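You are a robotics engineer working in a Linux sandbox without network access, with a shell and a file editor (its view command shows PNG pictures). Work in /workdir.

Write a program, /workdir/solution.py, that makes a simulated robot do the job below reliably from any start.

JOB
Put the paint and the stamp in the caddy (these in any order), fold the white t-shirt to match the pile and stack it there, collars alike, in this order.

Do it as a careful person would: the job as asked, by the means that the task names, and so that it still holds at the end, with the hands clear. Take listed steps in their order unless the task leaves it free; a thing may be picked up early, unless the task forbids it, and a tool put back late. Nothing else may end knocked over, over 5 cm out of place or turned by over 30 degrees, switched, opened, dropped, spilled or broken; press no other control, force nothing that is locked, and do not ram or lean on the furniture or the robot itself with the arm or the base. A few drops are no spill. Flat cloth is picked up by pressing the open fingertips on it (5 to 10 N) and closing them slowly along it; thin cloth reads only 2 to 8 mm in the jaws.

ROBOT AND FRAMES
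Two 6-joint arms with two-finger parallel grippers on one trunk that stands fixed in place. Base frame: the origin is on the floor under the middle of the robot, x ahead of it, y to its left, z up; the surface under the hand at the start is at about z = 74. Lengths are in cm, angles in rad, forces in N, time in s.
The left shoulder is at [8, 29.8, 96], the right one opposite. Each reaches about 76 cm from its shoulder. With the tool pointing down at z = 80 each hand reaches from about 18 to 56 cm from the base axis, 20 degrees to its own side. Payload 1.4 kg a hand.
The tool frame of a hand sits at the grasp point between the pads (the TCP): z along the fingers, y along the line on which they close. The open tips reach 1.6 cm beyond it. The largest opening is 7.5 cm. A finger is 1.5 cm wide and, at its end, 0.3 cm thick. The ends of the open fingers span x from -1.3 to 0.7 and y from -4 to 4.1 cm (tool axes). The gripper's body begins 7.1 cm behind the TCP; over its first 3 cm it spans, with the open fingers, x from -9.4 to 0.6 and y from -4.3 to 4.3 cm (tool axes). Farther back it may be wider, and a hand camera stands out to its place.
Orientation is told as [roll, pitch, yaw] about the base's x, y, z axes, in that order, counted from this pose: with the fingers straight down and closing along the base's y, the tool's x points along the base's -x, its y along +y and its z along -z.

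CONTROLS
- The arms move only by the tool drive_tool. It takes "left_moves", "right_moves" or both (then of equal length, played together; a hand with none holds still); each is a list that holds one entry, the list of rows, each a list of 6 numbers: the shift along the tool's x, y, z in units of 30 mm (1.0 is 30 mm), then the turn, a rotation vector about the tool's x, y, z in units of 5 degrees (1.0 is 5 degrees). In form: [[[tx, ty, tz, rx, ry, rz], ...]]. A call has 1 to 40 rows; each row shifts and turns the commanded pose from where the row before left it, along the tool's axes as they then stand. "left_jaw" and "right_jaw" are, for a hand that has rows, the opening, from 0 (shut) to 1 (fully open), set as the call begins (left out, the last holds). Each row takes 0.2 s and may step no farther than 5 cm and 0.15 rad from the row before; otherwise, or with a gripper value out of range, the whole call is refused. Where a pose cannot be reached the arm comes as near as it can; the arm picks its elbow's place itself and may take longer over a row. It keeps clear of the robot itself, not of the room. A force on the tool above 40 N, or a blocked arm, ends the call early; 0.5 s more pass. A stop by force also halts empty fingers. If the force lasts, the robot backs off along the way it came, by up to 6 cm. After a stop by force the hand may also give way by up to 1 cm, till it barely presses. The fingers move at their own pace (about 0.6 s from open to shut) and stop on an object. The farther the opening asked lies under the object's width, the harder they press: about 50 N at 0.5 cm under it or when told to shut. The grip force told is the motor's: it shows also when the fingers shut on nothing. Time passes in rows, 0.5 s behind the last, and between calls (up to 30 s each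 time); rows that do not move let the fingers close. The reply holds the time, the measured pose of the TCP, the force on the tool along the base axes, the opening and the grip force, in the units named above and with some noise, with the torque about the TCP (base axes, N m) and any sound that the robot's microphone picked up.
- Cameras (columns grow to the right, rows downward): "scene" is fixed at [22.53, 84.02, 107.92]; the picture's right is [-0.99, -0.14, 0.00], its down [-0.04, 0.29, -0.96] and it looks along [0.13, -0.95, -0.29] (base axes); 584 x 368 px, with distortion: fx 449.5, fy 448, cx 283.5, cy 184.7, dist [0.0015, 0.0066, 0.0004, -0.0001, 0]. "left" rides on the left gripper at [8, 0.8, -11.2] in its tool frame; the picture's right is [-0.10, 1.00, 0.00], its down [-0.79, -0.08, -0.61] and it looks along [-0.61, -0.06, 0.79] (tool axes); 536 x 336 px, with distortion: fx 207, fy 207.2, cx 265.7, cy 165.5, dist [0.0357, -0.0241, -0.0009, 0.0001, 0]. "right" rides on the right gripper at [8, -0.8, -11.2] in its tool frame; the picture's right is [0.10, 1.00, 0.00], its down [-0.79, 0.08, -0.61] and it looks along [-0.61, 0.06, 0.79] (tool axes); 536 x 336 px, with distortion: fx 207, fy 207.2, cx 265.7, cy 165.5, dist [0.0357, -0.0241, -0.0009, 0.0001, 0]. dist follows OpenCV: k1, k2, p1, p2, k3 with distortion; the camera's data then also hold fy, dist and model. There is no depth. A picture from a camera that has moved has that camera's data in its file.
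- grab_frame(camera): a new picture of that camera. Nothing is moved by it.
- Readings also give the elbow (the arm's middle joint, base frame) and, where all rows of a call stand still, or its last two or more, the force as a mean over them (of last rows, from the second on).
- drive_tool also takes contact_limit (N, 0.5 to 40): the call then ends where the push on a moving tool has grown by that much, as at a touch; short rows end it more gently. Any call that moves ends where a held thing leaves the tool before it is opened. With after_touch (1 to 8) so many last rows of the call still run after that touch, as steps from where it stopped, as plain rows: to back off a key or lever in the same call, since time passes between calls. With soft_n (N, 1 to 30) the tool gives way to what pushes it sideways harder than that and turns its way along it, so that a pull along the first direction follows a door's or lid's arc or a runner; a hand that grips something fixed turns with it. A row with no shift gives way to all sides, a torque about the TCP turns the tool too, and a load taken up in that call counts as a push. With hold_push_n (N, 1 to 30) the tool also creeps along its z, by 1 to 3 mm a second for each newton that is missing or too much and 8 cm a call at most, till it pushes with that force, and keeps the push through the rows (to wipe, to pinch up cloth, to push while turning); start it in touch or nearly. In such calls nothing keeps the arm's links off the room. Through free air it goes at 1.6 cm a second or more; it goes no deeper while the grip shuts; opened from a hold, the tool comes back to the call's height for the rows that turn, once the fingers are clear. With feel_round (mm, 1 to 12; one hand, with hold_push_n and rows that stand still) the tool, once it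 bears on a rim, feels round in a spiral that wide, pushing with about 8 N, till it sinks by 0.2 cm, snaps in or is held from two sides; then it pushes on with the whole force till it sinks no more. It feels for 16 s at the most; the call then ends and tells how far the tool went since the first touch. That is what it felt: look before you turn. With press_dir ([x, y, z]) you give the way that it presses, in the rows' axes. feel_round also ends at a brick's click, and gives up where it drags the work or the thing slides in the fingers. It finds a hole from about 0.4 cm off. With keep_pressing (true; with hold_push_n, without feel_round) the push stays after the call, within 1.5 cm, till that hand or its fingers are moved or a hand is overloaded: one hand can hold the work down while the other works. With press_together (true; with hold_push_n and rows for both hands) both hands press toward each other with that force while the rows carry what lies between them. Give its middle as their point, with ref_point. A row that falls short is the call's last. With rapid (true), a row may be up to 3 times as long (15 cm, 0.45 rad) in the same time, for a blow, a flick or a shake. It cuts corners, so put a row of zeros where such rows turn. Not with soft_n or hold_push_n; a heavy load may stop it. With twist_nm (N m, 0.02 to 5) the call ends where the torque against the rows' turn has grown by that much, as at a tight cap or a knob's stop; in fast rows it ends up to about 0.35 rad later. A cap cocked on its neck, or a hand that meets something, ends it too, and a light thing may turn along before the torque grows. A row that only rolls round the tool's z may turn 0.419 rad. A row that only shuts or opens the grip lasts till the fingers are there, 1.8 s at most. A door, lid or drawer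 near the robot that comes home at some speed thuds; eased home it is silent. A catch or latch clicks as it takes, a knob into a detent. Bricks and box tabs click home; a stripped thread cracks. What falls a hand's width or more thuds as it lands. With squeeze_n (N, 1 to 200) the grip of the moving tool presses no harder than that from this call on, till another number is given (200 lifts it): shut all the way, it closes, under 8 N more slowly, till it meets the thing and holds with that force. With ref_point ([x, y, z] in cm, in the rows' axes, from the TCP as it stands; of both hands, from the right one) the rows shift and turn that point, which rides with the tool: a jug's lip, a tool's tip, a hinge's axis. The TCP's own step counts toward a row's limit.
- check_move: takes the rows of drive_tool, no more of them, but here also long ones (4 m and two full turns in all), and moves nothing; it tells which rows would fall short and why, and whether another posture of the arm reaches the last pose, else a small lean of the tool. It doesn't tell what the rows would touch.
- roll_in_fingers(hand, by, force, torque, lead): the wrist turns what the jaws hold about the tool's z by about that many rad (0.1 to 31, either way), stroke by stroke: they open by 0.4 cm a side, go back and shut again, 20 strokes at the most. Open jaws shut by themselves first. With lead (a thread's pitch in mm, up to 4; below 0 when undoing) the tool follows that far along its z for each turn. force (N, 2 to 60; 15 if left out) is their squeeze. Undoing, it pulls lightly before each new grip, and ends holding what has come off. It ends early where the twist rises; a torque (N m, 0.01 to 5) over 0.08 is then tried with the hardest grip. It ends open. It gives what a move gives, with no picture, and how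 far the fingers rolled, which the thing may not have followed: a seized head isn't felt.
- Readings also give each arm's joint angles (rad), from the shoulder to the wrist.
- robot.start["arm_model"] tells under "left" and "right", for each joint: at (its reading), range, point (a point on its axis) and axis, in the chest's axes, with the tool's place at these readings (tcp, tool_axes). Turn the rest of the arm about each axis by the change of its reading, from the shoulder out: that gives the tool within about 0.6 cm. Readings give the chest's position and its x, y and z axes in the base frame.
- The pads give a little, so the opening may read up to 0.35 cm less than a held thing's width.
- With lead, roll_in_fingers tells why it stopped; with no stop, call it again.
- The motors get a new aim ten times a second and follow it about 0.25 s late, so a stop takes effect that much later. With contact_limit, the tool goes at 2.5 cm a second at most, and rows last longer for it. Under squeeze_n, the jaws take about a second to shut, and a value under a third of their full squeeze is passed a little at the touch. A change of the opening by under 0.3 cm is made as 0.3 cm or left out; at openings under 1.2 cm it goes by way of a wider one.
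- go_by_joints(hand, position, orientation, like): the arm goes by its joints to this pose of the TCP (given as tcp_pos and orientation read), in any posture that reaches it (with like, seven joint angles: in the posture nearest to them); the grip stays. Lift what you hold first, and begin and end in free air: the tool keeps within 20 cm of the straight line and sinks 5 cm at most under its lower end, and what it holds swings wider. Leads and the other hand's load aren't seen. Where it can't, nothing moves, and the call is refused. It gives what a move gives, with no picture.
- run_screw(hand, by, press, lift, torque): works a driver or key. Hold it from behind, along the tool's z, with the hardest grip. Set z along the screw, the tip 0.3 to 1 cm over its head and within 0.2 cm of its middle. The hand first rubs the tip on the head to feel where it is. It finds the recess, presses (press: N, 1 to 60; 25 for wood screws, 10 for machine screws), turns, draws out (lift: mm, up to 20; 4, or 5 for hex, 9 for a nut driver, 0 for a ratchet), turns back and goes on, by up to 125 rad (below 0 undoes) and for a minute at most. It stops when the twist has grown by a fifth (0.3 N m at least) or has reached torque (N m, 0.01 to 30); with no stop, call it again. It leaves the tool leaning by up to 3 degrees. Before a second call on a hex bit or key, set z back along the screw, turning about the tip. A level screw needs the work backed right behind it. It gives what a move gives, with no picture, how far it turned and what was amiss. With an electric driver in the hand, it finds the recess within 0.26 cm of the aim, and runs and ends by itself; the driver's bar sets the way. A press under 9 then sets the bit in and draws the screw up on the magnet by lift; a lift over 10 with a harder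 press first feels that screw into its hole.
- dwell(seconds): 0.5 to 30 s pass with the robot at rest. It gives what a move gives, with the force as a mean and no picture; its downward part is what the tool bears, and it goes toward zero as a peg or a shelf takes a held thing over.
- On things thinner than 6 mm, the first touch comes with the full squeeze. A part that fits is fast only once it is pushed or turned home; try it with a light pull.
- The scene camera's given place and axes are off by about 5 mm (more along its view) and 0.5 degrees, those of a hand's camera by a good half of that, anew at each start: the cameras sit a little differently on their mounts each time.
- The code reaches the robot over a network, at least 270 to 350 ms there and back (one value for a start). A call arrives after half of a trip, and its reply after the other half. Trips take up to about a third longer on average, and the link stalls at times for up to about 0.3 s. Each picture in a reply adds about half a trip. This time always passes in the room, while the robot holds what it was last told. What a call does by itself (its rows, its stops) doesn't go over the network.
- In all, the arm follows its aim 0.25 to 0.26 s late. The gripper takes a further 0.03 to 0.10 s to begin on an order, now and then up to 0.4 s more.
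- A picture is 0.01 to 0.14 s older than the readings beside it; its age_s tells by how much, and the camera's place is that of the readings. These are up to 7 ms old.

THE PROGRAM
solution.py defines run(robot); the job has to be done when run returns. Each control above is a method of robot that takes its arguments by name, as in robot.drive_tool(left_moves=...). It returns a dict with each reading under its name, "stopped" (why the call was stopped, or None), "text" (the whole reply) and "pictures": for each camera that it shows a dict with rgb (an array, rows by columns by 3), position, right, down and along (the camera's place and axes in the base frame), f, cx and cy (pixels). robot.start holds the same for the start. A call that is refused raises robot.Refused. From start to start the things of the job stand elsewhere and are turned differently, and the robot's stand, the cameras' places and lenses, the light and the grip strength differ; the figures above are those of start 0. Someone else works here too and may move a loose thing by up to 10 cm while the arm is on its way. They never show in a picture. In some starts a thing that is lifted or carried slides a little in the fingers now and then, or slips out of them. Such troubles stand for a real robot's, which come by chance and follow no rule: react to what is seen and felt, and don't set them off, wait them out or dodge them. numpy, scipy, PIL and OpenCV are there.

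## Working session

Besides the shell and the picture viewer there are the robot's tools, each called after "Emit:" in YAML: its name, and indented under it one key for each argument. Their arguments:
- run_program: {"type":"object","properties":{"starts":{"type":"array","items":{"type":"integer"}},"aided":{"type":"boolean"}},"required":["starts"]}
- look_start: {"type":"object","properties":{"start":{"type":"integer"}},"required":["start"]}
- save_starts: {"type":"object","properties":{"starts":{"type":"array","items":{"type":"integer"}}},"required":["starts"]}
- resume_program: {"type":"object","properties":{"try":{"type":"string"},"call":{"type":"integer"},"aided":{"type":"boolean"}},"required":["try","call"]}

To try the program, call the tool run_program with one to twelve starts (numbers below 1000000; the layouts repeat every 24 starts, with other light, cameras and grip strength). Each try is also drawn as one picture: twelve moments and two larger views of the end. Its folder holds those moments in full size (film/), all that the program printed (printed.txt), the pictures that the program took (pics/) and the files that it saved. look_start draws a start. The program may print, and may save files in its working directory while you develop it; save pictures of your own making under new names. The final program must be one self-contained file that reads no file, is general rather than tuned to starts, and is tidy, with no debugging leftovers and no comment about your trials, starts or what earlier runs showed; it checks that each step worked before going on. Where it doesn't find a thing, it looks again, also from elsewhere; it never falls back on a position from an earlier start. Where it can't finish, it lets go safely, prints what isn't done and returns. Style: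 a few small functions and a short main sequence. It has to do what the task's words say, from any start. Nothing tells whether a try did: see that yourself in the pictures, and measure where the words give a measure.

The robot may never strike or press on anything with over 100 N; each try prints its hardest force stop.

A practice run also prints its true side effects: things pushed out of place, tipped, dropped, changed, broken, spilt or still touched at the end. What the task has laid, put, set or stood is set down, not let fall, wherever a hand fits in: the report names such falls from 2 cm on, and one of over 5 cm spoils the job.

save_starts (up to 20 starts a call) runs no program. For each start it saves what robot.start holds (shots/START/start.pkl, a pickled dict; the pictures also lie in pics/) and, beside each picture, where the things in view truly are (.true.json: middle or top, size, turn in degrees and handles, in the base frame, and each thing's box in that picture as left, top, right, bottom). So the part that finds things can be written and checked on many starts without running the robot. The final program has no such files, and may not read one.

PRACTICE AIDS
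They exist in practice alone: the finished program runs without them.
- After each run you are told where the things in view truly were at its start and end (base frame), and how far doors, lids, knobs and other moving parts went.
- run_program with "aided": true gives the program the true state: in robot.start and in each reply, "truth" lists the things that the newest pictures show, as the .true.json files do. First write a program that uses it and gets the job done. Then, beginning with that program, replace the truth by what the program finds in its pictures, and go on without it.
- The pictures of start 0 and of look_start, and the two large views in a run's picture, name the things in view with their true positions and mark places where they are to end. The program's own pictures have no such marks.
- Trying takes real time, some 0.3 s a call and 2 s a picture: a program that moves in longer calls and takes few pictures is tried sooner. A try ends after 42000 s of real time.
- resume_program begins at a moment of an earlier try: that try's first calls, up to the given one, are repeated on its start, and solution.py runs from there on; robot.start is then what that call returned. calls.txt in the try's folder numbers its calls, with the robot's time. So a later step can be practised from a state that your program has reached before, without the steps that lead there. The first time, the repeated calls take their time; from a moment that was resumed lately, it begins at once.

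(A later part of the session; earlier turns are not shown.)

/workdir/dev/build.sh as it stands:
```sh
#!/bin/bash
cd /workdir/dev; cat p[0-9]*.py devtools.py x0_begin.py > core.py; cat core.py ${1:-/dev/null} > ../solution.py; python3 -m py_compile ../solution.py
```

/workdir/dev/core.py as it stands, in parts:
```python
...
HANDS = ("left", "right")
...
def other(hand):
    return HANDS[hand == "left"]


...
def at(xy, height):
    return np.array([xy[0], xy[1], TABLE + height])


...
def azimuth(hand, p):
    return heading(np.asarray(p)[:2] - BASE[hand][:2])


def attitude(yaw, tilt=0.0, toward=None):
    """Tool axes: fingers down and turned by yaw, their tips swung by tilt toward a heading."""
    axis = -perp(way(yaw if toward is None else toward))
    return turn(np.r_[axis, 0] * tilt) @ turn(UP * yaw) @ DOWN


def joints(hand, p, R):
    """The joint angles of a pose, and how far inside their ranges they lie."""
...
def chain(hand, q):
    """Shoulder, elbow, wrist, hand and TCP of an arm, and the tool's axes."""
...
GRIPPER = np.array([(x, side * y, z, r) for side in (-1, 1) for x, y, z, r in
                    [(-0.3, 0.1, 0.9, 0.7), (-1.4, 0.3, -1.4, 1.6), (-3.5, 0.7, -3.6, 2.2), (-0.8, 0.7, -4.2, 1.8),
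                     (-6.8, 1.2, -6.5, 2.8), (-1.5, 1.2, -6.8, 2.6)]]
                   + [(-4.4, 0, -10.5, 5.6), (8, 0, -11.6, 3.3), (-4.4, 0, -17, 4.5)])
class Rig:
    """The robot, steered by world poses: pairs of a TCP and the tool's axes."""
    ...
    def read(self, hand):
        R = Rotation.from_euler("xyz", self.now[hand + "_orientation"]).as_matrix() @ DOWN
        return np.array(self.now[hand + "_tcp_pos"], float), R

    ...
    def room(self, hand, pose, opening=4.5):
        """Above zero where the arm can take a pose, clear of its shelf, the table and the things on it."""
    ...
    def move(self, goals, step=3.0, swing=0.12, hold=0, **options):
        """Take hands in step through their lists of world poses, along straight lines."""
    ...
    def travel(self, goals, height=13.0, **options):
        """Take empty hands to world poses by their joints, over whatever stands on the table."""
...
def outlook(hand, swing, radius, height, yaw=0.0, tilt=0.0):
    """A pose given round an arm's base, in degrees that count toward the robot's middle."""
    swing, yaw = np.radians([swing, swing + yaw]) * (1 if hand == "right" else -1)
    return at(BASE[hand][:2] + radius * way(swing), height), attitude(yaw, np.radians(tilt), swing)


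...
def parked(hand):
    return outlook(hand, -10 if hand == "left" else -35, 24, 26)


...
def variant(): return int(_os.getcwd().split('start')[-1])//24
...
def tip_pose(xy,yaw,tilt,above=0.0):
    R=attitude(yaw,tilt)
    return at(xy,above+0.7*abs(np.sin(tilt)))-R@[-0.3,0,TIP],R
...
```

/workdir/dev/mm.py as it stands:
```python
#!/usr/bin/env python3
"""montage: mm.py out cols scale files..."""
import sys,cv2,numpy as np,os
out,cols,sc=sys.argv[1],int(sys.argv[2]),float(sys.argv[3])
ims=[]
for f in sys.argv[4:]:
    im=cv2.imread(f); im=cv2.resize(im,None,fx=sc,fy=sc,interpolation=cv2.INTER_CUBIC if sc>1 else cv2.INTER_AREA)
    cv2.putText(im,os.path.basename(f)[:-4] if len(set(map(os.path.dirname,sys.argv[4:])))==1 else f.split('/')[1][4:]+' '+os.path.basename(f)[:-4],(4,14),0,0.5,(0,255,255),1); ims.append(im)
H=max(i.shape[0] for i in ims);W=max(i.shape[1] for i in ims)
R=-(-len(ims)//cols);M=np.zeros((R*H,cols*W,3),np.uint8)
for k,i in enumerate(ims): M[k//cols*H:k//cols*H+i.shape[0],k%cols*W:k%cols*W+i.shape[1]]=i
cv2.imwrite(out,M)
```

```bash
cd /workdir; for s in 16 40 64 88 112 136 160 184; do echo == $s; grep -A40 'TRUTH o0' runs/010_start$s/log.txt | grep -v TRUTH | sed 's/_run_code\///' | awk '/pressed|grip|gap|no pose|stopp|reach/' | cut -c1-260; done; dev/mm.py dev/v.png 4 1 runs/010_start{16,40,64,88,112,136,160,184}/o1.png
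```

```text
== 16
  pressed left [ 0.79 -1.    0.07]
  pressed right [0.1  0.01 0.21]
#112 t=192.6 w=322 xpinch/grip | l [32.99 -4.6  75.57] F[-1.3, 1.0, 4.3] o0.48 g9.6 | r [48.6  -8.59 75.78] F[-3.2, -0.7, 5.9] o0.36 g52.4
gap 25 20.12473686294671
no pose left (23, np.float64(9.562368431473354)) 3
no pose right (23, np.float64(-9.562368431473354)) 3
#121 t=207.8 w=499 _run_module_as_main/move | l [34.77  8.63 86.  ] F[0.4, -2.7, 1.0] o0.5 g11.2 | r [33.16 -8.6  84.36] F[2.9, 4.5, 0.2] o0.36 g52.5 left hand out of reach, approached as far as the arm can: row 20 (row 20: the arm would meet the other arm; sh
#123 t=209.8 w=519 _run_module_as_main/grip | l [34.49 10.24 86.02] F[0.7, -0.5, 1.2] o4.01 g0.1 | r [ 32.18 -10.12  84.52] F[0.6, 1.4, 0.6] o3.96 g0.1
#124 t=211.9 w=521 xoverview/travel | l [ 27.69  13.49 100.46] F[2.5, -1.0, 1.2] o7.49 g0.2 | r [ 27.95 -13.4   99.31] F[1.0, 0.8, -0.3] o7.44 g0.0 right hand out of reach, approached as far as the arm can: row 6 (row 6: joint 4 at its end (1 is at the shoulde
== 40
  pressed left [ 0.85 -0.99  0.14]
  pressed right [-0.04 -0.01  0.3 ]
#123 t=208.0 w=277 xpinch/grip | l [32.87 -4.71 75.67] F[-1.1, 2.2, 5.4] o0.42 g36.1 | r [48.34 -8.65 75.89] F[1.4, 1.2, 6.3] o0.35 g52.0
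gap 25 19.667366179387017
no pose left (23, np.float64(9.333683089693508)) 3
no pose right (23, np.float64(-9.333683089693508)) 3
#132 t=223.7 w=463 _run_module_as_main/move | l [35.06  8.39 85.93] F[0.3, -4.0, 0.1] o0.38 g35.6 | r [33.32 -8.54 84.56] F[-0.3, 2.0, -0.9] o0.35 g52.0 left hand out of reach, approached as far as the arm can: row 20 (row 20: the arm would meet the other arm;
#134 t=225.9 w=488 _run_module_as_main/grip | l [34.81 10.03 85.73] F[0.8, -1.0, 0.6] o3.98 g0.1 | r [ 32.02 -10.29  84.55] F[0.8, 0.2, 1.1] o3.95 g0.1
#135 t=228.0 w=494 xoverview/travel | l [ 27.48  13.61 100.52] F[-2.6, 1.6, -2.1] o7.49 g0.0 | r [ 27.79 -13.44  98.96] F[-0.8, -0.3, -1.0] o7.46 g0.1 right hand out of reach, approached as far as the arm can: row 6 (row 6: joint 4 at its end (1 is at the shou
== 64
#83 t=134.8 w=152 xpinch/travel | l [ 30.61  18.82 100.05] F[-0.3, 0.9, -0.1] o3.48 g0.1 | r [21.24 -2.92 92.16] F[0.0, 1.1, -0.6] o3.51 g0.2 left hand out of reach, approached as far as the arm can: row 1 (row 1: the arm would meet the other arm; short by 2.4
#84 t=136.0 w=154 xpinch/move | l [30.87 16.8  97.82] F[4.2, -1.2, 2.3] o3.48 g0.1 | r [25.59 -3.81 90.08] F[2.9, 3.9, 0.3] o3.51 g0.1 left hand out of reach, approached as far as the arm can: row 2 (row 2: the arm would meet the other arm; short by 2.0 cm and
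#85 t=137.2 w=155 xpinch/move | l [30.85 16.13 97.18] F[1.7, 0.3, 0.3] o3.48 g0.1 | r [26.87 -4.02 89.13] F[0.1, -0.5, 0.8] o3.51 g0.0 left hand out of reach, approached as far as the arm can: row 2 (row 2: the arm would meet the other arm; short by 0.7 cm and
  pressed left [-1.21 19.5  21.66]
  pressed right [-21.31   4.5   13.49]
#86 t=139.3 w=158 xpinch/grip | l [31.1  16.02 95.74] F[0.3, 0.4, 0.7] o0.0 g40.0 | r [26.83 -4.31 87.52] F[-0.6, 0.6, 0.5] o0.0 g39.8
gap 25 24.665991453398195
gap 28 27.72242522237886
gap 31 30.46907756737754
gap 34 33.60305897047768
gap 37 36.57552488934305
gap 40 39.790298284119274
gap 43 42.65765348462259
no pose left (23, np.float64(20.828826742311296)) 3
no pose right (23, np.float64(-20.828826742311296)) 3
#101 t=163.6 w=186 _run_module_as_main/move | l [28.23 20.76 80.79] F[2.5, -1.1, -1.3] o0.0 g40.3 | r [ 28.27 -20.67  80.56] F[4.4, 0.4, 0.2] o0.0 g40.3 left hand out of reach, approached as far as the arm can: row 26 (row 26: the arm would meet the robot's bo
#103 t=166.0 w=189 _run_module_as_main/grip | l [28.13 20.78 80.7 ] F[0.8, -0.1, -0.8] o4.0 g0.0 | r [ 28.28 -20.7   80.6 ] F[2.1, 0.8, 1.7] o4.0 g0.1
== 88
  pressed left [ 0.75 -1.05  0.15]
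  pressed right [-0.02  0.06  0.26]
#84 t=149.5 w=255 xpinch/grip | l [32.79 -4.77 75.68] F[-0.6, 1.0, 4.4] o0.0 g0.3 | r [48.3  -8.61 75.89] F[0.6, 0.8, 6.6] o0.26 g52.0
gap 25 24.859831439266348
gap 28 27.72879765895491
gap 31 30.712389019103835
gap 34 33.77678542072495
gap 37 36.822675825203135
gap 40 39.61640233662892
gap 43 42.51444211895799
no pose left (23, np.float64(20.757221059478994)) 3
no pose right (23, np.float64(-20.757221059478994)) 3
#99 t=174.8 w=471 _run_module_as_main/move | l [28.04 20.73 80.81] F[2.4, -0.9, -0.2] o0.0 g0.1 | r [ 28.61 -20.75  80.79] F[1.8, 0.6, -0.3] o0.24 g51.7 left hand out of reach, approached as far as the arm can: row 26 (row 26: the arm would meet the robot's bo
#101 t=177.1 w=492 _run_module_as_main/grip | l [27.97 20.79 80.75] F[0.8, 0.7, -0.4] o4.0 g0.0 | r [ 28.57 -20.71  80.78] F[1.1, 0.1, -0.6] o4.05 g0.1
== 112
  pressed left [ 0.62 -0.74 -0.25]
  pressed right [-0.03  0.07  0.09]
#84 t=145.0 w=218 xpinch/grip | l [32.69 -4.17 75.2 ] F[-1.2, 1.9, 5.8] o0.55 g47.0 | r [48.48 -9.   75.76] F[1.5, 0.3, 6.4] o0.42 g51.1
gap 25 18.76995028274843
no pose left (23, np.float64(8.884975141374214)) 3
no pose right (23, np.float64(-8.884975141374214)) 3
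#93 t=160.4 w=416 _run_module_as_main/move | l [36.64  8.02 87.85] F[0.4, -4.1, 0.6] o0.55 g47.3 | r [35.49 -7.92 86.6 ] F[4.8, 4.8, -0.1] o0.42 g51.2 left hand out of reach, approached as far as the arm can: row 19 (row 19: the arm would meet the other arm; s
#95 t=162.5 w=440 _run_module_as_main/grip | l [36.83  9.55 87.9 ] F[1.4, -1.8, 1.0] o3.95 g0.1 | r [ 33.72 -10.2   86.35] F[0.5, 0.6, -0.1] o4.01 g0.0
#96 t=164.6 w=447 xoverview/travel | l [ 27.66  13.94 100.54] F[-3.1, 1.9, -2.4] o7.46 g0.0 | r [ 28.04 -13.48  98.96] F[-0.2, 0.4, -0.5] o7.5 g0.1 right hand out of reach, approached as far as the arm can: row 6 (row 6: joint 4 at its end (1 is at the shoulde
== 136
  pressed left [ 1.57 -1.95  0.27]
  pressed right [0.07 0.09 0.19]
#123 t=200.3 w=282 xpinch/grip | l [33.5  -5.76 75.78] F[-1.0, 1.4, 7.4] o0.31 g52.0 | r [48.54 -8.76 75.78] F[1.0, 0.4, 9.6] o0.37 g52.4
gap 25 18.8158606431638
no pose left (23, np.float64(8.9079303215819)) 3
no pose right (23, np.float64(-8.9079303215819)) 3
#132 t=215.2 w=479 _run_module_as_main/move | l [36.62  8.02 87.74] F[1.2, -3.7, -0.3] o0.31 g52.3 | r [35.66 -8.02 86.69] F[3.8, 5.2, 0.2] o0.37 g51.6 left hand out of reach, approached as far as the arm can: row 19 (row 19: the arm would meet the other arm; 
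#134 t=217.4 w=504 _run_module_as_main/grip | l [36.72  9.75 87.78] F[-0.6, -0.7, 1.0] o4.01 g0.2 | r [ 33.98 -10.31  86.28] F[1.1, -0.8, 0.5] o3.98 g0.0
#135 t=219.4 w=508 xoverview/travel | l [ 27.96  13.77 100.63] F[1.8, -1.0, 0.9] o7.51 g0.1 | r [ 27.63 -13.55  99.02] F[0.8, 0.6, -0.2] o7.48 g0.0 right hand out of reach, approached as far as the arm can: row 6 (row 6: joint 4 at its end (1 is at the shoulde
== 160
  pressed left [ 0.14 -0.32  0.96]
  pressed right [0.1  0.14 0.25]
#86 t=153.3 w=247 xpinch/grip | l [33.16 -5.15 76.57] F[-1.8, 1.6, 9.2] o0.24 g52.0 | r [48.43 -8.58 75.88] F[1.1, 0.8, 6.1] o0.34 g52.0
#90 t=157.7 w=305 _run_module_as_main/move | l [35.35 -2.32 84.5 ] F[-0.7, 0.9, -0.7] o0.22 g52.1 | r [47.8  -9.05 84.63] F[-5.2, -3.1, -0.8] o0.32 g52.0 left hand out of reach, approached as far as the arm can: row 3 (row 3: the arm would meet the other arm; 
#91 t=158.8 w=319 _run_module_as_main/move | l [36.   -1.95 85.6 ] F[-4.8, 3.5, -0.9] o0.22 g51.9 | r [48.27 -8.94 87.14] F[8.4, 3.2, 1.8] o0.32 g52.4 left hand out of reach, approached as far as the arm can: row 1 (row 1: the arm would meet the other arm; sho
#93 t=160.6 w=340 _run_module_as_main/move | l [37.7  -0.6  89.14] F[-1.5, 0.4, -1.3] o0.22 g52.5 | r [49.23 -9.21 91.54] F[-2.4, -1.6, -1.6] o0.32 g52.3 left hand out of reach, approached as far as the arm can: row 2 (row 2: the arm would meet the other arm; 
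gap 25 14.588245050981723
no pose left (23, np.float64(6.794122525490861)) 3
no pose right (23, np.float64(-6.794122525490861)) 3
#95 t=162.6 w=365 _run_module_as_main/move | l [40.53  0.35 92.83] F[-3.2, 1.3, -1.3] o0.22 g52.3 | r [50.97 -9.   95.71] F[-2.7, -1.2, -1.9] o0.32 g51.8 left hand out of reach, approached as far as the arm can: row 2 (row 2: the arm would meet the other arm; 
#97 t=164.9 w=391 _run_module_as_main/grip | l [40.58  0.33 93.14] F[0.7, -1.2, -0.7] o4.01 g0.0 | r [50.96 -8.93 95.72] F[0.8, 0.0, 0.2] o4.03 g0.1
== 184
#82 t=138.3 w=162 xpinch/travel | l [31.97 -3.35 87.88] F[-0.2, 1.4, 1.3] o3.5 g0.1 left hand out of reach, approached as far as the arm can: row 9 (row 9: the arm would meet the other arm; short by 2.3 cm and 0.0 rad)
#83 t=139.3 w=164 xpinch/move | l [31.96 -3.34 87.87] F[1.2, 0.2, 1.1] o3.5 g0.1 left hand out of reach, approached as far as the arm can: row 1 (row 1: the arm would meet the other arm; short by 2.1 cm and 0.0 rad)
#84 t=140.3 w=166 xpinch/move | l [31.96 -3.34 87.87] F[0.0, 0.0, 0.9] o3.5 g0.1 left hand out of reach, approached as far as the arm can: row 1 (row 1: the arm would meet the other arm; short by 1.0 cm and 0.0 rad)
  pressed left [-0.1   0.02 12.36]
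#85 t=143.2 w=169 xpinch/grip | l [31.9  -3.22 87.62] F[1.7, -0.3, -0.3] o0.0 g10.7
no pose left (22, 2) 2.5
#88 t=151.9 w=177 _run_module_as_main/move | l [33.35  1.96 89.84] F[3.1, -3.1, 0.8] o0.0 g9.3 left hand out of reach, approached as far as the arm can: row 15 (row 15: the arm would meet the other arm; short by 1.6 cm and 0.017 rad)
#89 t=153.7 w=179 _run_module_as_main/grip | l [33.35  1.94 89.83] F[0.2, 0.0, 0.4] o4.0 g0.3
```

View /workdir/dev/v.png

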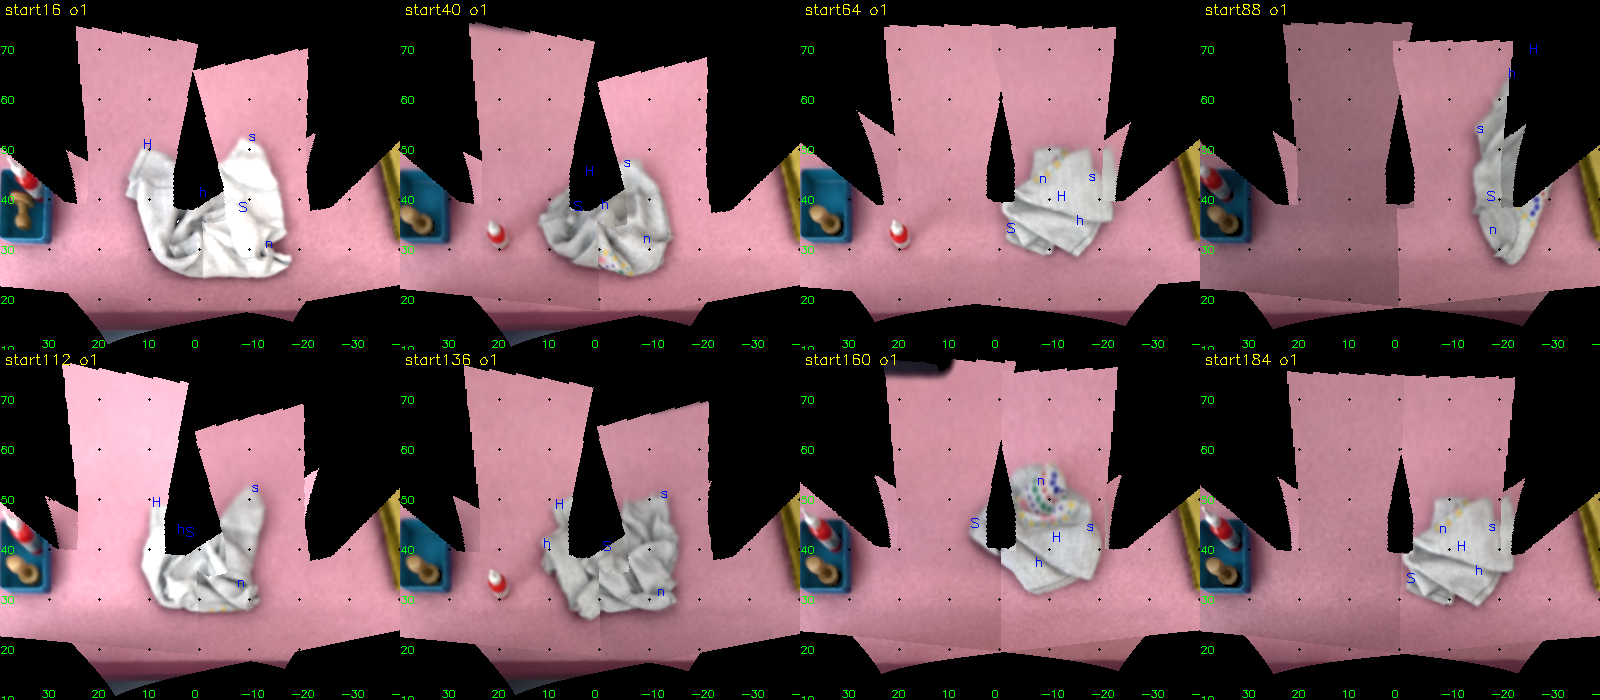

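```bash
cd /workdir; sed -n '/^paint/,/TRUTH/p' runs/010_start16/log.txt | cut -c1-190 | grep -v tour | head -48; ls runs/010_start16/pics/*.png | sed -n '23,34p' | xargs dev/mm.py dev/v.png 4 0.85
```

```text
paint [31.29 19.37] -0.712247787731825 False 0.23494469498924878
#42 t=69.4 w=86 begin/stow/put_in_caddy/pick_up/travel | l [30.3  11.13 87.25] F[0.2, 0.7, 0.6] o7.49 g0.1 | r [ 25.64 -43.75 100.09] F[-0.3, -0.1, -0.7] o7.49 g0.1
#44 t=72.0 w=89 begin/stow/put_in_caddy/pick_up/move | l [30.49 10.99 78.8 ] F[0.5, -1.1, 2.0] o6.19 g0.1
#45 t=76.4 w=93 begin/stow/put_in_caddy/pick_up/grip | l [30.38 11.05 78.56] F[-0.7, -0.2, 0.4] o2.59 g12.5
#46 t=80.7 w=98 begin/stow/put_in_caddy/carry/move | l [34.51 32.06 86.53] F[-0.6, -1.6, -0.7] o0.0 g0.6 stopped in row 13 (left hand): the held thing left the tool; the commanded pose is no
#47 t=82.5 w=99 begin/stow/put_in_caddy/grip | l [34.52 32.08 86.54] F[0.2, -0.2, -0.1] o4.15 g0.1
#48 t=83.5 w=100 begin/stow/put_in_caddy/move | l [34.44 32.04 87.2 ] F[-0.5, -0.5, -1.3] o4.15 g0.1
#49 t=85.5 w=102 begin/stow/locate/look_at/travel | l [38.95 32.5  88.5 ] F[-3.8, 0.5, -0.5] o7.46 g0.1 | r [ 25.65 -43.74 100.09] F[-0.2, -0.8, -0.5] o7.49 g0.0
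#51 t=88.7 w=105 begin/stow/locate/look_at/travel | l [39.14 32.32 88.32] F[5.4, -0.3, 0.0] o7.46 g0.0 | r [ 25.66 -43.74 100.09] F[-0.1, -0.8, -0.1] o7.49 g0.1
#53 t=92.4 w=109 begin/stow/locate/look_at/travel | l [31.53 21.19 92.84] F[-1.9, 1.6, -1.2] o7.46 g0.1 | r [ 25.63 -43.75  99.98] F[-1.0, -0.3, 0.3] o7.49 g0.1
#55 t=95.5 w=112 begin/stow/locate/look_at/travel | l [30.93 19.74 92.94] F[-2.5, 0.3, -0.6] o7.46 g0.1 | r [ 25.64 -43.75  99.98] F[-0.9, 0.6, -1.6] o7.49 g0.1
#57 t=98.3 w=115 begin/stow/locate/look_at/travel | l [40.6  34.21 88.86] F[1.4, 0.3, -0.4] o7.46 g0.1 | r [ 25.65 -43.75  99.98] F[-0.6, 0.1, -0.9] o7.49 g0.1
#59 t=101.3 w=118 begin/stow/locate/look_at/travel | l [40.88 34.13 88.65] F[2.2, 0.4, 0.9] o7.46 g0.1 | r [ 25.65 -43.75  99.99] F[-1.2, -0.1, -0.3] o7.49 g0.0
#61 t=104.1 w=121 begin/stow/put_in_caddy/pick_up/travel | l [26.49 21.53 86.86] F[1.4, 0.0, 0.2] o7.46 g0.1 | r [ 25.68 -43.78  99.94] F[-0.7, 0.5, 0.4] o7.49 g0.0
#63 t=106.8 w=124 begin/stow/put_in_caddy/pick_up/move | l [26.73 21.58 76.28] F[0.5, -1.6, 1.2] o6.17 g0.0
#64 t=111.6 w=129 begin/stow/put_in_caddy/pick_up/grip | l [26.8  21.66 76.27] F[-1.4, 0.6, 2.6] o1.85 g14.4
#65 t=115.7 w=135 begin/stow/put_in_caddy/carry/move | l [35.65 34.11 81.41] F[-2.3, -2.8, -0.1] o1.56 g13.5
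#67 t=117.1 w=138 begin/stow/put_in_caddy/settle/move | l [36.22 34.25 81.42] F[0.1, -0.5, 0.1] o1.56 g13.9
#68 t=118.5 w=140 begin/stow/put_in_caddy/move | l [36.4  34.27 78.01] F[-1.0, 0.0, 1.2] o1.56 g14.6
#69 t=119.9 w=142 begin/stow/put_in_caddy/move | l [37.18 34.37 76.78] F[-0.3, -0.9, 4.5] o1.56 g14.6
#70 t=121.5 w=144 begin/stow/put_in_caddy/grip | l [36.88 34.3  76.68] F[-0.2, -0.5, 1.4] o3.46 g0.1
#71 t=123.3 w=145 begin/stow/put_in_caddy/move | l [36.9  34.38 87.09] F[-0.4, -0.9, -1.2] o3.46 g0.0
#72 t=125.5 w=147 begin/stow/locate/look_at/travel | l [40.27 34.75 88.75] F[-4.9, -1.3, -1.4] o7.46 g0.0 | r [ 25.74 -43.76  99.96] F[-0.1, 0.6, 0.3] o7.49 g0.0
#74 t=128.7 w=150 begin/stow/locate/look_at/travel | l [40.34 34.79 88.62] F[-4.7, -1.4, -0.2] o7.46 g0.1 | r [ 25.75 -43.76  99.96] F[-0.1, -0.6, 1.6] o7.49 g0.0
#76 t=131.8 w=153 begin/stow/locate/look_at/travel | l [40.83 34.17 88.61] F[0.1, -0.1, 1.0] o7.46 g0.0 | r [ 25.68 -43.8   99.97] F[0.0, -0.1, 0.1] o7.49 g0.1
#78 t=134.8 w=159 begin/stow/locate/look_at/travel | l [40.9  33.94 88.6 ] F[0.4, -0.5, 0.6] o7.46 g0.0 | r [ 25.68 -43.81  99.98] F[-0.2, 0.1, 0.2] o7.49 g0.0
#80 t=138.3 w=165 begin/stow/put_in_caddy/pick_up/travel | l [31.41 19.51 86.9 ] F[1.8, -1.3, 1.1] o7.46 g0.0 | r [ 25.7  -43.77 100.  ] F[2.4, -0.9, 0.3] o7.49 g0.0
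#82 t=140.8 w=168 begin/stow/put_in_caddy/pick_up/move | l [31.72 19.17 78.86] F[-0.1, 0.4, 1.1] o6.17 g0.0
#83 t=145.0 w=172 begin/stow/put_in_caddy/pick_up/grip | l [31.69 19.23 78.69] F[1.5, -0.2, -0.4] o2.9 g12.8
#84 t=147.4 w=176 begin/stow/put_in_caddy/carry/move | l [41.02 32.03 84.12] F[-5.7, -0.5, -0.3] o2.9 g13.4
#86 t=149.3 w=179 begin/stow/put_in_caddy/move | l [41.33 32.03 80.45] F[1.5, -0.7, 0.9] o2.9 g13.3
#87 t=150.7 w=182 begin/stow/put_in_caddy/move | l [41.17 32.05 79.06] F[0.9, -1.0, 2.2] o2.9 g12.7
#88 t=152.3 w=184 begin/stow/put_in_caddy/grip | l [41.1  32.04 78.91] F[0.8, 0.3, 1.1] o4.51 g0.2
#89 t=153.9 w=186 begin/stow/put_in_caddy/move | l [40.84 32.09 87.05] F[2.8, -0.1, -0.2] o4.51 g0.1
#90 t=155.1 w=187 begin/stow/locate/look_at/travel | l [43.17 32.15 88.88] F[-6.4, -0.1, -1.5] o7.49 g0.1 | r [ 25.68 -43.78 100.  ] F[1.3, -0.6, -0.2] o7.49 g0.2
#92 t=158.1 w=191 begin/stow/locate/look_at/travel | l [43.32 32.14 88.87] F[-2.1, -0.6, -0.2] o7.49 g0.0 | r [ 25.68 -43.77 100.  ] F[0.1, -0.3, 0.5] o7.49 g0.0
#94 t=161.2 w=194 begin/stow/locate/look_at/travel | l [43.25 33.   88.7 ] F[-2.1, -0.6, 0.2] o7.49 g0.3 | r [ 25.64 -43.83 100.04] F[-0.2, 0.2, 1.5] o7.49 g0.1
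#96 t=164.2 w=198 begin/stow/locate/look_at/travel | l [43.22 32.85 88.73] F[-4.7, -1.4, -0.3] o7.49 g0.1 | r [ 25.67 -43.78 100.02] F[0.0, -0.7, 0.0] o7.49 g0.0
#98 t=167.4 w=201 begin/stow/locate/look_at/travel | l [43.15 32.98 88.65] F[6.7, 0.4, 0.0] o7.49 g0.0 | r [ 25.66 -43.79 100.01] F[1.2, -1.2, 0.9] o7.49 g0.0
#100 t=170.5 w=204 begin/stow/locate/look_at/travel | l [43.18 32.7  88.66] F[5.5, 0.8, 1.2] o7.49 g0.0 | r [ 25.65 -43.78 100.01] F[0.6, -0.5, 1.2] o7.49 g0.1
#102 t=173.6 w=208 begin/stow/locate/look_at/travel | l [43.16 32.94 88.88] F[-1.7, -0.6, 0.1] o7.49 g0.0 | r [ 25.65 -43.78 100.  ] F[0.2, 0.1, 1.0] o7.49 g0.1
#104 t=176.7 w=211 begin/stow/locate/look_at/travel | l [43.18 32.72 88.71] F[3.2, -0.3, 0.7] o7.49 g0.1 | r [ 25.65 -43.77 100.01] F[1.0, -0.1, -0.2] o7.49 g0.0
#106 t=179.6 w=214 _run_code/xoverview/travel | l [ 28.14  12.96 100.48] F[1.9, -1.0, 1.6] o7.49 g0.1 | r [ 27.82 -13.15 100.46] F[-2.2, -2.1, -1.8] o7.49 g0.0
TRUTH o0 {'name': 'white t-shirt', 'centre': [39.5, -12.1, 76.2], 'corners': [[28.9, -15.5, 75.5], [41.3, -21.4, 75.7], [49.6, -7.4, 75.0], [32.3, -1.4, 74.5]], 'top_z': 80.5, 'own_corners':
```

View /workdir/dev/v.png

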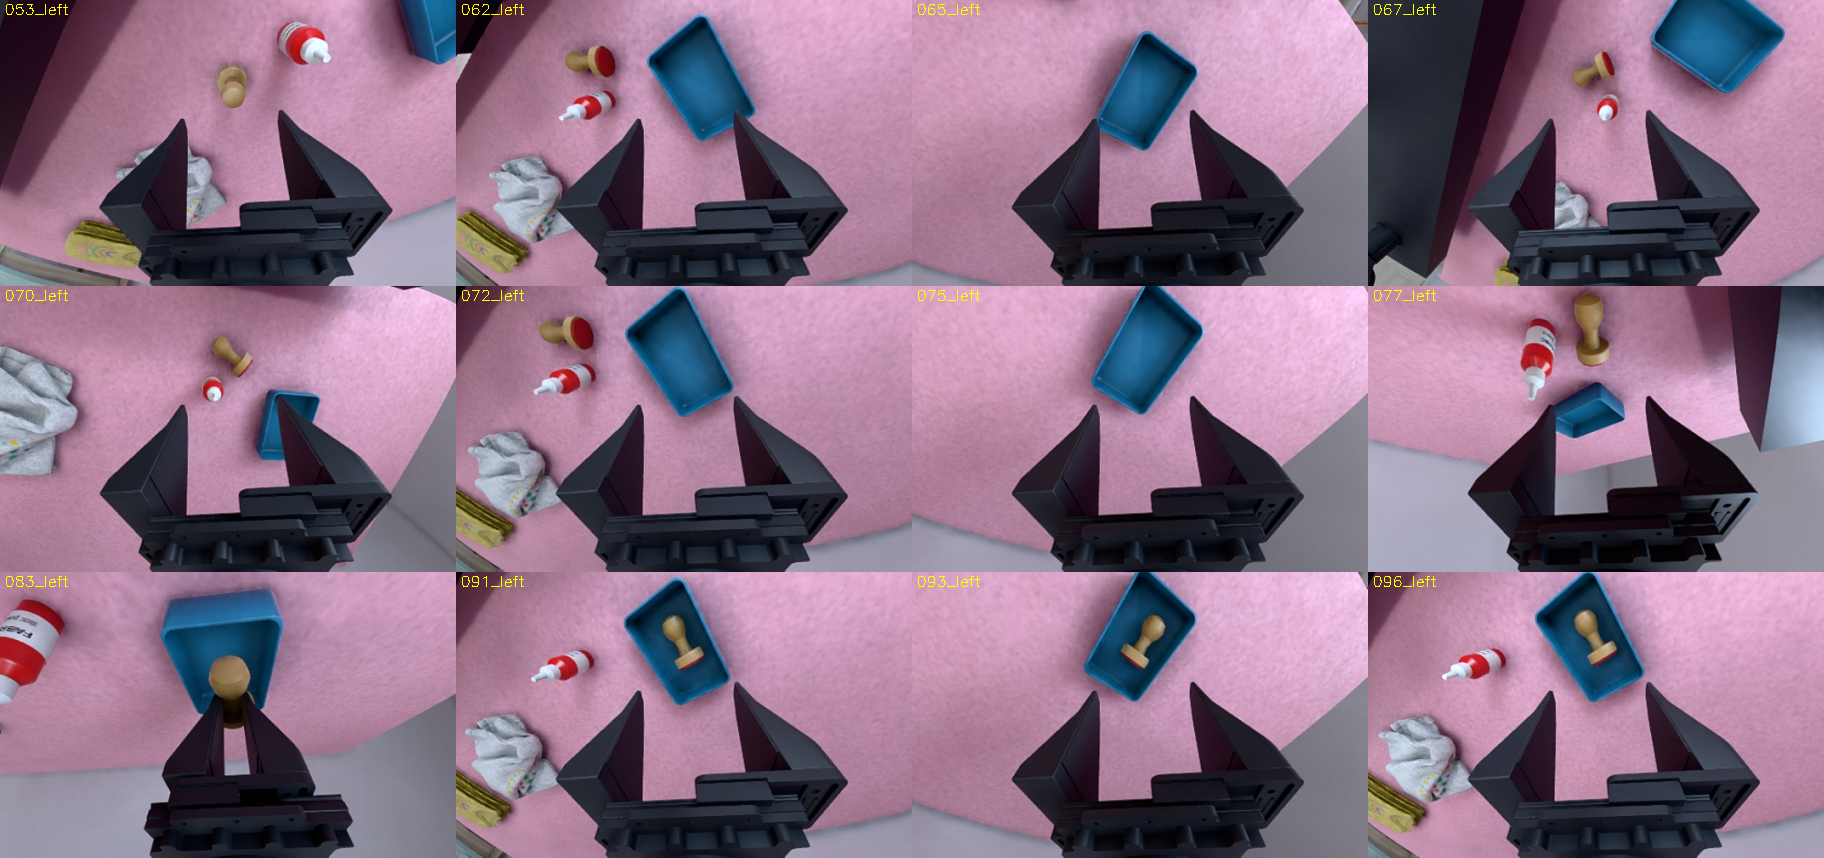

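```bash
cd /workdir; sed -n '/^paint/,/TRUTH/p' runs/010_start64/log.txt | cut -c1-120 | grep -v tour | head -30; ls runs/010_start64/pics/*.png | sed -n '23,38p' | xargs dev/mm.py dev/v.png 4 0.85
```

```text
paint [31.36 19.37] 0.09880024261248804 False 0.1903663458763504
#42 t=69.3 w=83 begin/stow/put_in_caddy/pick_up/travel | l [30.23 11.17 87.11] F[-0.1, 0.7, 0.5] o7.51 g0.1 | r [ 25.54 
#44 t=71.8 w=86 begin/stow/put_in_caddy/pick_up/move | l [30.62 11.02 78.84] F[-1.6, 1.4, 0.0] o6.22 g0.2
#45 t=76.2 w=90 begin/stow/put_in_caddy/pick_up/grip | l [30.53 11.22 78.65] F[0.8, 0.4, 0.4] o2.59 g13.1
#46 t=79.6 w=95 begin/stow/put_in_caddy/carry/move | l [34.71 33.04 84.2 ] F[-1.0, -0.2, -0.2] o2.59 g14.3
#48 t=81.5 w=98 begin/stow/put_in_caddy/move | l [34.89 33.1  80.2 ] F[-0.2, -0.1, 0.7] o2.59 g13.6
#49 t=82.9 w=100 begin/stow/put_in_caddy/move | l [34.78 33.12 78.88] F[-0.9, 0.8, 3.2] o2.59 g13.8
#50 t=84.5 w=101 begin/stow/put_in_caddy/grip | l [34.69 33.14 78.67] F[0.4, -0.2, 1.3] o4.18 g0.0
#51 t=86.0 w=102 begin/stow/put_in_caddy/move | l [34.59 33.22 86.99] F[-0.1, -0.1, -0.9] o4.18 g0.1
#52 t=88.0 w=104 begin/stow/locate/look_at/travel | l [39.07 33.68 88.28] F[0.4, 0.8, -0.4] o7.47 g0.0 | r [ 25.63 -43.7
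#54 t=91.2 w=107 begin/stow/locate/look_at/travel | l [39.18 33.47 88.13] F[-2.5, -0.7, -0.3] o7.47 g0.0 | r [ 25.68 -43
#56 t=94.3 w=110 begin/stow/locate/look_at/travel | l [40.68 34.13 88.28] F[2.9, -0.3, -0.1] o7.47 g0.0 | r [ 25.67 -43.
#58 t=97.3 w=113 begin/stow/locate/look_at/travel | l [40.86 34.08 88.45] F[-2.1, 0.5, -0.5] o7.47 g0.1 | r [ 25.68 -43.
#60 t=100.7 w=117 begin/stow/put_in_caddy/pick_up/travel | l [31.54 19.56 86.85] F[0.8, -0.1, -0.2] o7.47 g0.1 | r [ 25.
#62 t=102.6 w=119 begin/stow/put_in_caddy/grip | l [31.53 19.56 86.85] F[1.4, 0.1, -0.3] o7.47 g0.1
#63 t=103.6 w=120 begin/stow/put_in_caddy/move | l [31.39 19.62 87.3 ] F[-3.4, 2.0, -1.0] o7.47 g0.1
#64 t=105.6 w=122 begin/stow/locate/look_at/travel | l [35.77 17.8  88.39] F[-4.2, 2.6, -0.6] o7.47 g0.1 | r [ 25.68 -43
#66 t=108.7 w=125 begin/stow/locate/look_at/travel | l [35.73 17.65 88.31] F[-5.6, 2.4, -0.6] o7.47 g0.0 | r [ 25.68 -43
#68 t=112.5 w=129 begin/stow/locate/look_at/travel | l [30.22 34.31 99.92] F[3.4, 0.3, 1.0] o7.47 g0.1 | r [16.12 -1.66 
#70 t=115.5 w=132 begin/stow/locate/look_at/travel | l [29.83 34.21 99.97] F[1.6, -1.1, 0.5] o7.47 g0.1 | r [17.43 -0.78
#72 t=120.5 w=137 begin/stow/locate/look_at/travel | l [35.43 20.51 88.56] F[-2.3, 1.3, -0.7] o7.47 g0.1 | r [ 25.98 -43
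#74 t=123.5 w=140 begin/stow/locate/look_at/travel | l [35.91 20.45 88.31] F[-4.3, 0.1, -0.9] o7.47 g0.1 | r [ 25.78 -43
#76 t=127.2 w=144 begin/stow/locate/look_at/travel | l [29.89 34.   99.88] F[1.8, 0.0, 1.1] o7.47 g0.0 | r [16.9  -0.74 
#78 t=130.3 w=147 begin/stow/locate/look_at/travel | l [29.65 34.1  99.94] F[1.5, -1.1, 0.0] o7.47 g0.1 | r [17.2   0.35
#80 t=132.4 w=149 _run_code/xoverview/travel | l [ 30.06  19.63 100.55] F[-3.5, 2.4, -2.1] o7.47 g0.1 | r [21.15 -2.93 9
TRUTH o0 {'name': 'white t-shirt', 'centre': [39.5, -12.1, 76.2], 'corners': [[28.9, -15.5, 75.5], [41.3, -21.4, 75.7], 
```

View /workdir/dev/v.png

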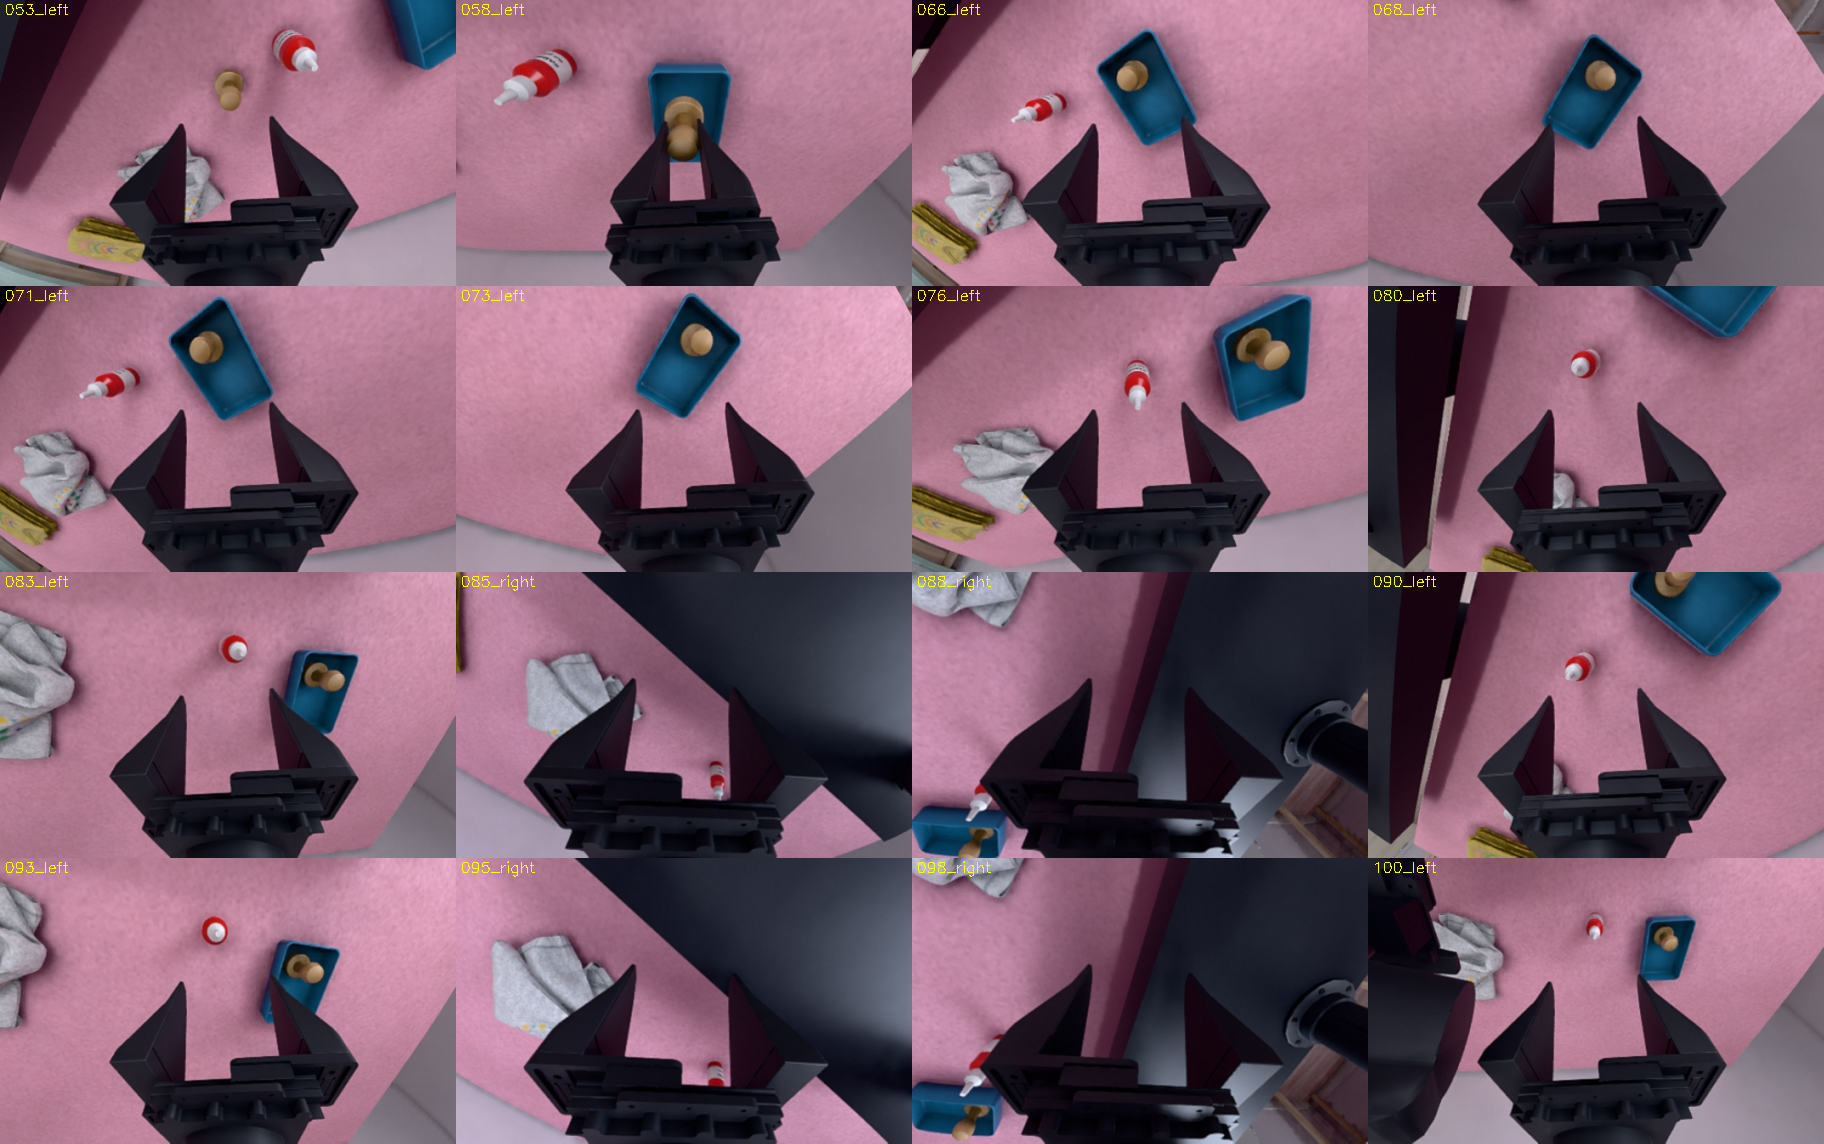

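```bash
cd /workdir/dev; cat > e4.py <<'E'

def balls(hand,pose,opening):
    links,R=chain(hand,joints(hand,*pose)[0])
    B=np.column_stack([pose[0]+(GRIPPER[:,:3]+np.sign(GRIPPER[:,:3])*[0,opening/2,0])@pose[1].T,GRIPPER[:,3]])
    A=np.linspace(links[:3],links[1:4],6).reshape(-1,3)
    return np.vstack([B,np.column_stack([A,np.full(len(A),3.5)])])
def run(robot):
    V=variant(); rig=Rig(robot); rng=np.random.default_rng(V); out=[]
    home={h:outlook(h,0,32,24) for h in HANDS}
    if V<2:
        rig.travel(home,jaws={h:3.5 for h in HANDS})
        for k in range(26):
            h=HANDS[k%2]
            while True:
                xy=rng.uniform([44,2],[66,24]) if rng.random()<0.7 else rng.uniform([24,-34],[28,-27])
                yaw=azimuth(h,xy)+rng.uniform(-1.3,1.3); tilt=rng.uniform(-0.2,0.75)
                if min(rig.room(h,tip_pose(xy,yaw,tilt,z)) for z in(-2,6))>0.05: break
            rig.travel({h:tip_pose(xy,yaw,tilt,5),other(h):parked(other(h))})
            rec=[]
            for z in(2.5,-1.5,-2.8):
                rig.move({h:[tip_pose(xy,yaw,tilt,z)]},step=1.0,pressing=True,hold=2)
                rec.append((rig.aim[h],rig.read(h),rig.now[h+'_joint angles'],rig.now[h+'_mean force'],rig.now[h+'_ft_torque']))
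            out.append((h,rec)); rig.move({h:[tip_pose(xy,yaw,tilt,13)]})
        _pickle.dump(out,open('press.pkl','wb')); return
    opening=[0,7.5,3.5][V%3]
    rig.travel(home,jaws={h:opening for h in HANDS},pressing=True)
    def rand(h,lo,hi):
        while True:
            p=rng.uniform(lo,hi); az=azimuth(h,p)
            pose=at(p,p[2]),attitude(az+rng.uniform(-1.6,1.6),rng.uniform(-0.3,0.8+p[2]/60),az+rng.uniform(-.7,.7))
            if joints(h,*pose)[1]>0.06: return pose
    for k in range(700):
        if V<5:
            h=HANDS[k%2]
            while True:
                P={h:rand(h,[5,-60,1],[35,60,22])}; r=rig.room(h,P[h],opening)
                if -0.2<r<0.06 or (rng.random()<0.3 and r>0 and P[h][0][0]<30): break
        else:
            while True:
                z=rng.uniform(0,1)**2*45
                P={h:rand(h,[26,-25,1+z],[65,25,14+z]) for h in HANDS}
                a,b=(balls(h,P[h],opening) for h in HANDS)
                d=(np.linalg.norm(a[:,None,:3]-b[:,:3],axis=-1)-a[:,None,3]-b[:,3]).min()
                if -2<d<8: break
        kw={}
        for h,(q,Q) in P.items():
            p,R=rig.aim[h]; kw[h+'_moves']=[[np.r_[R.T@(q-p)/3,Rotation.from_matrix(R.T@Q).as_rotvec(degrees=True)/5].tolist()]]
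        try: txt=robot.check_move(**kw)['text']
        except robot.Refused as e: txt='REFUSED '+str(e)
        out.append((P,opening,txt))
    _pickle.dump(out,open('probe.pkl','wb'))
E
./build.sh e4.py
```

```text
(no output)
```

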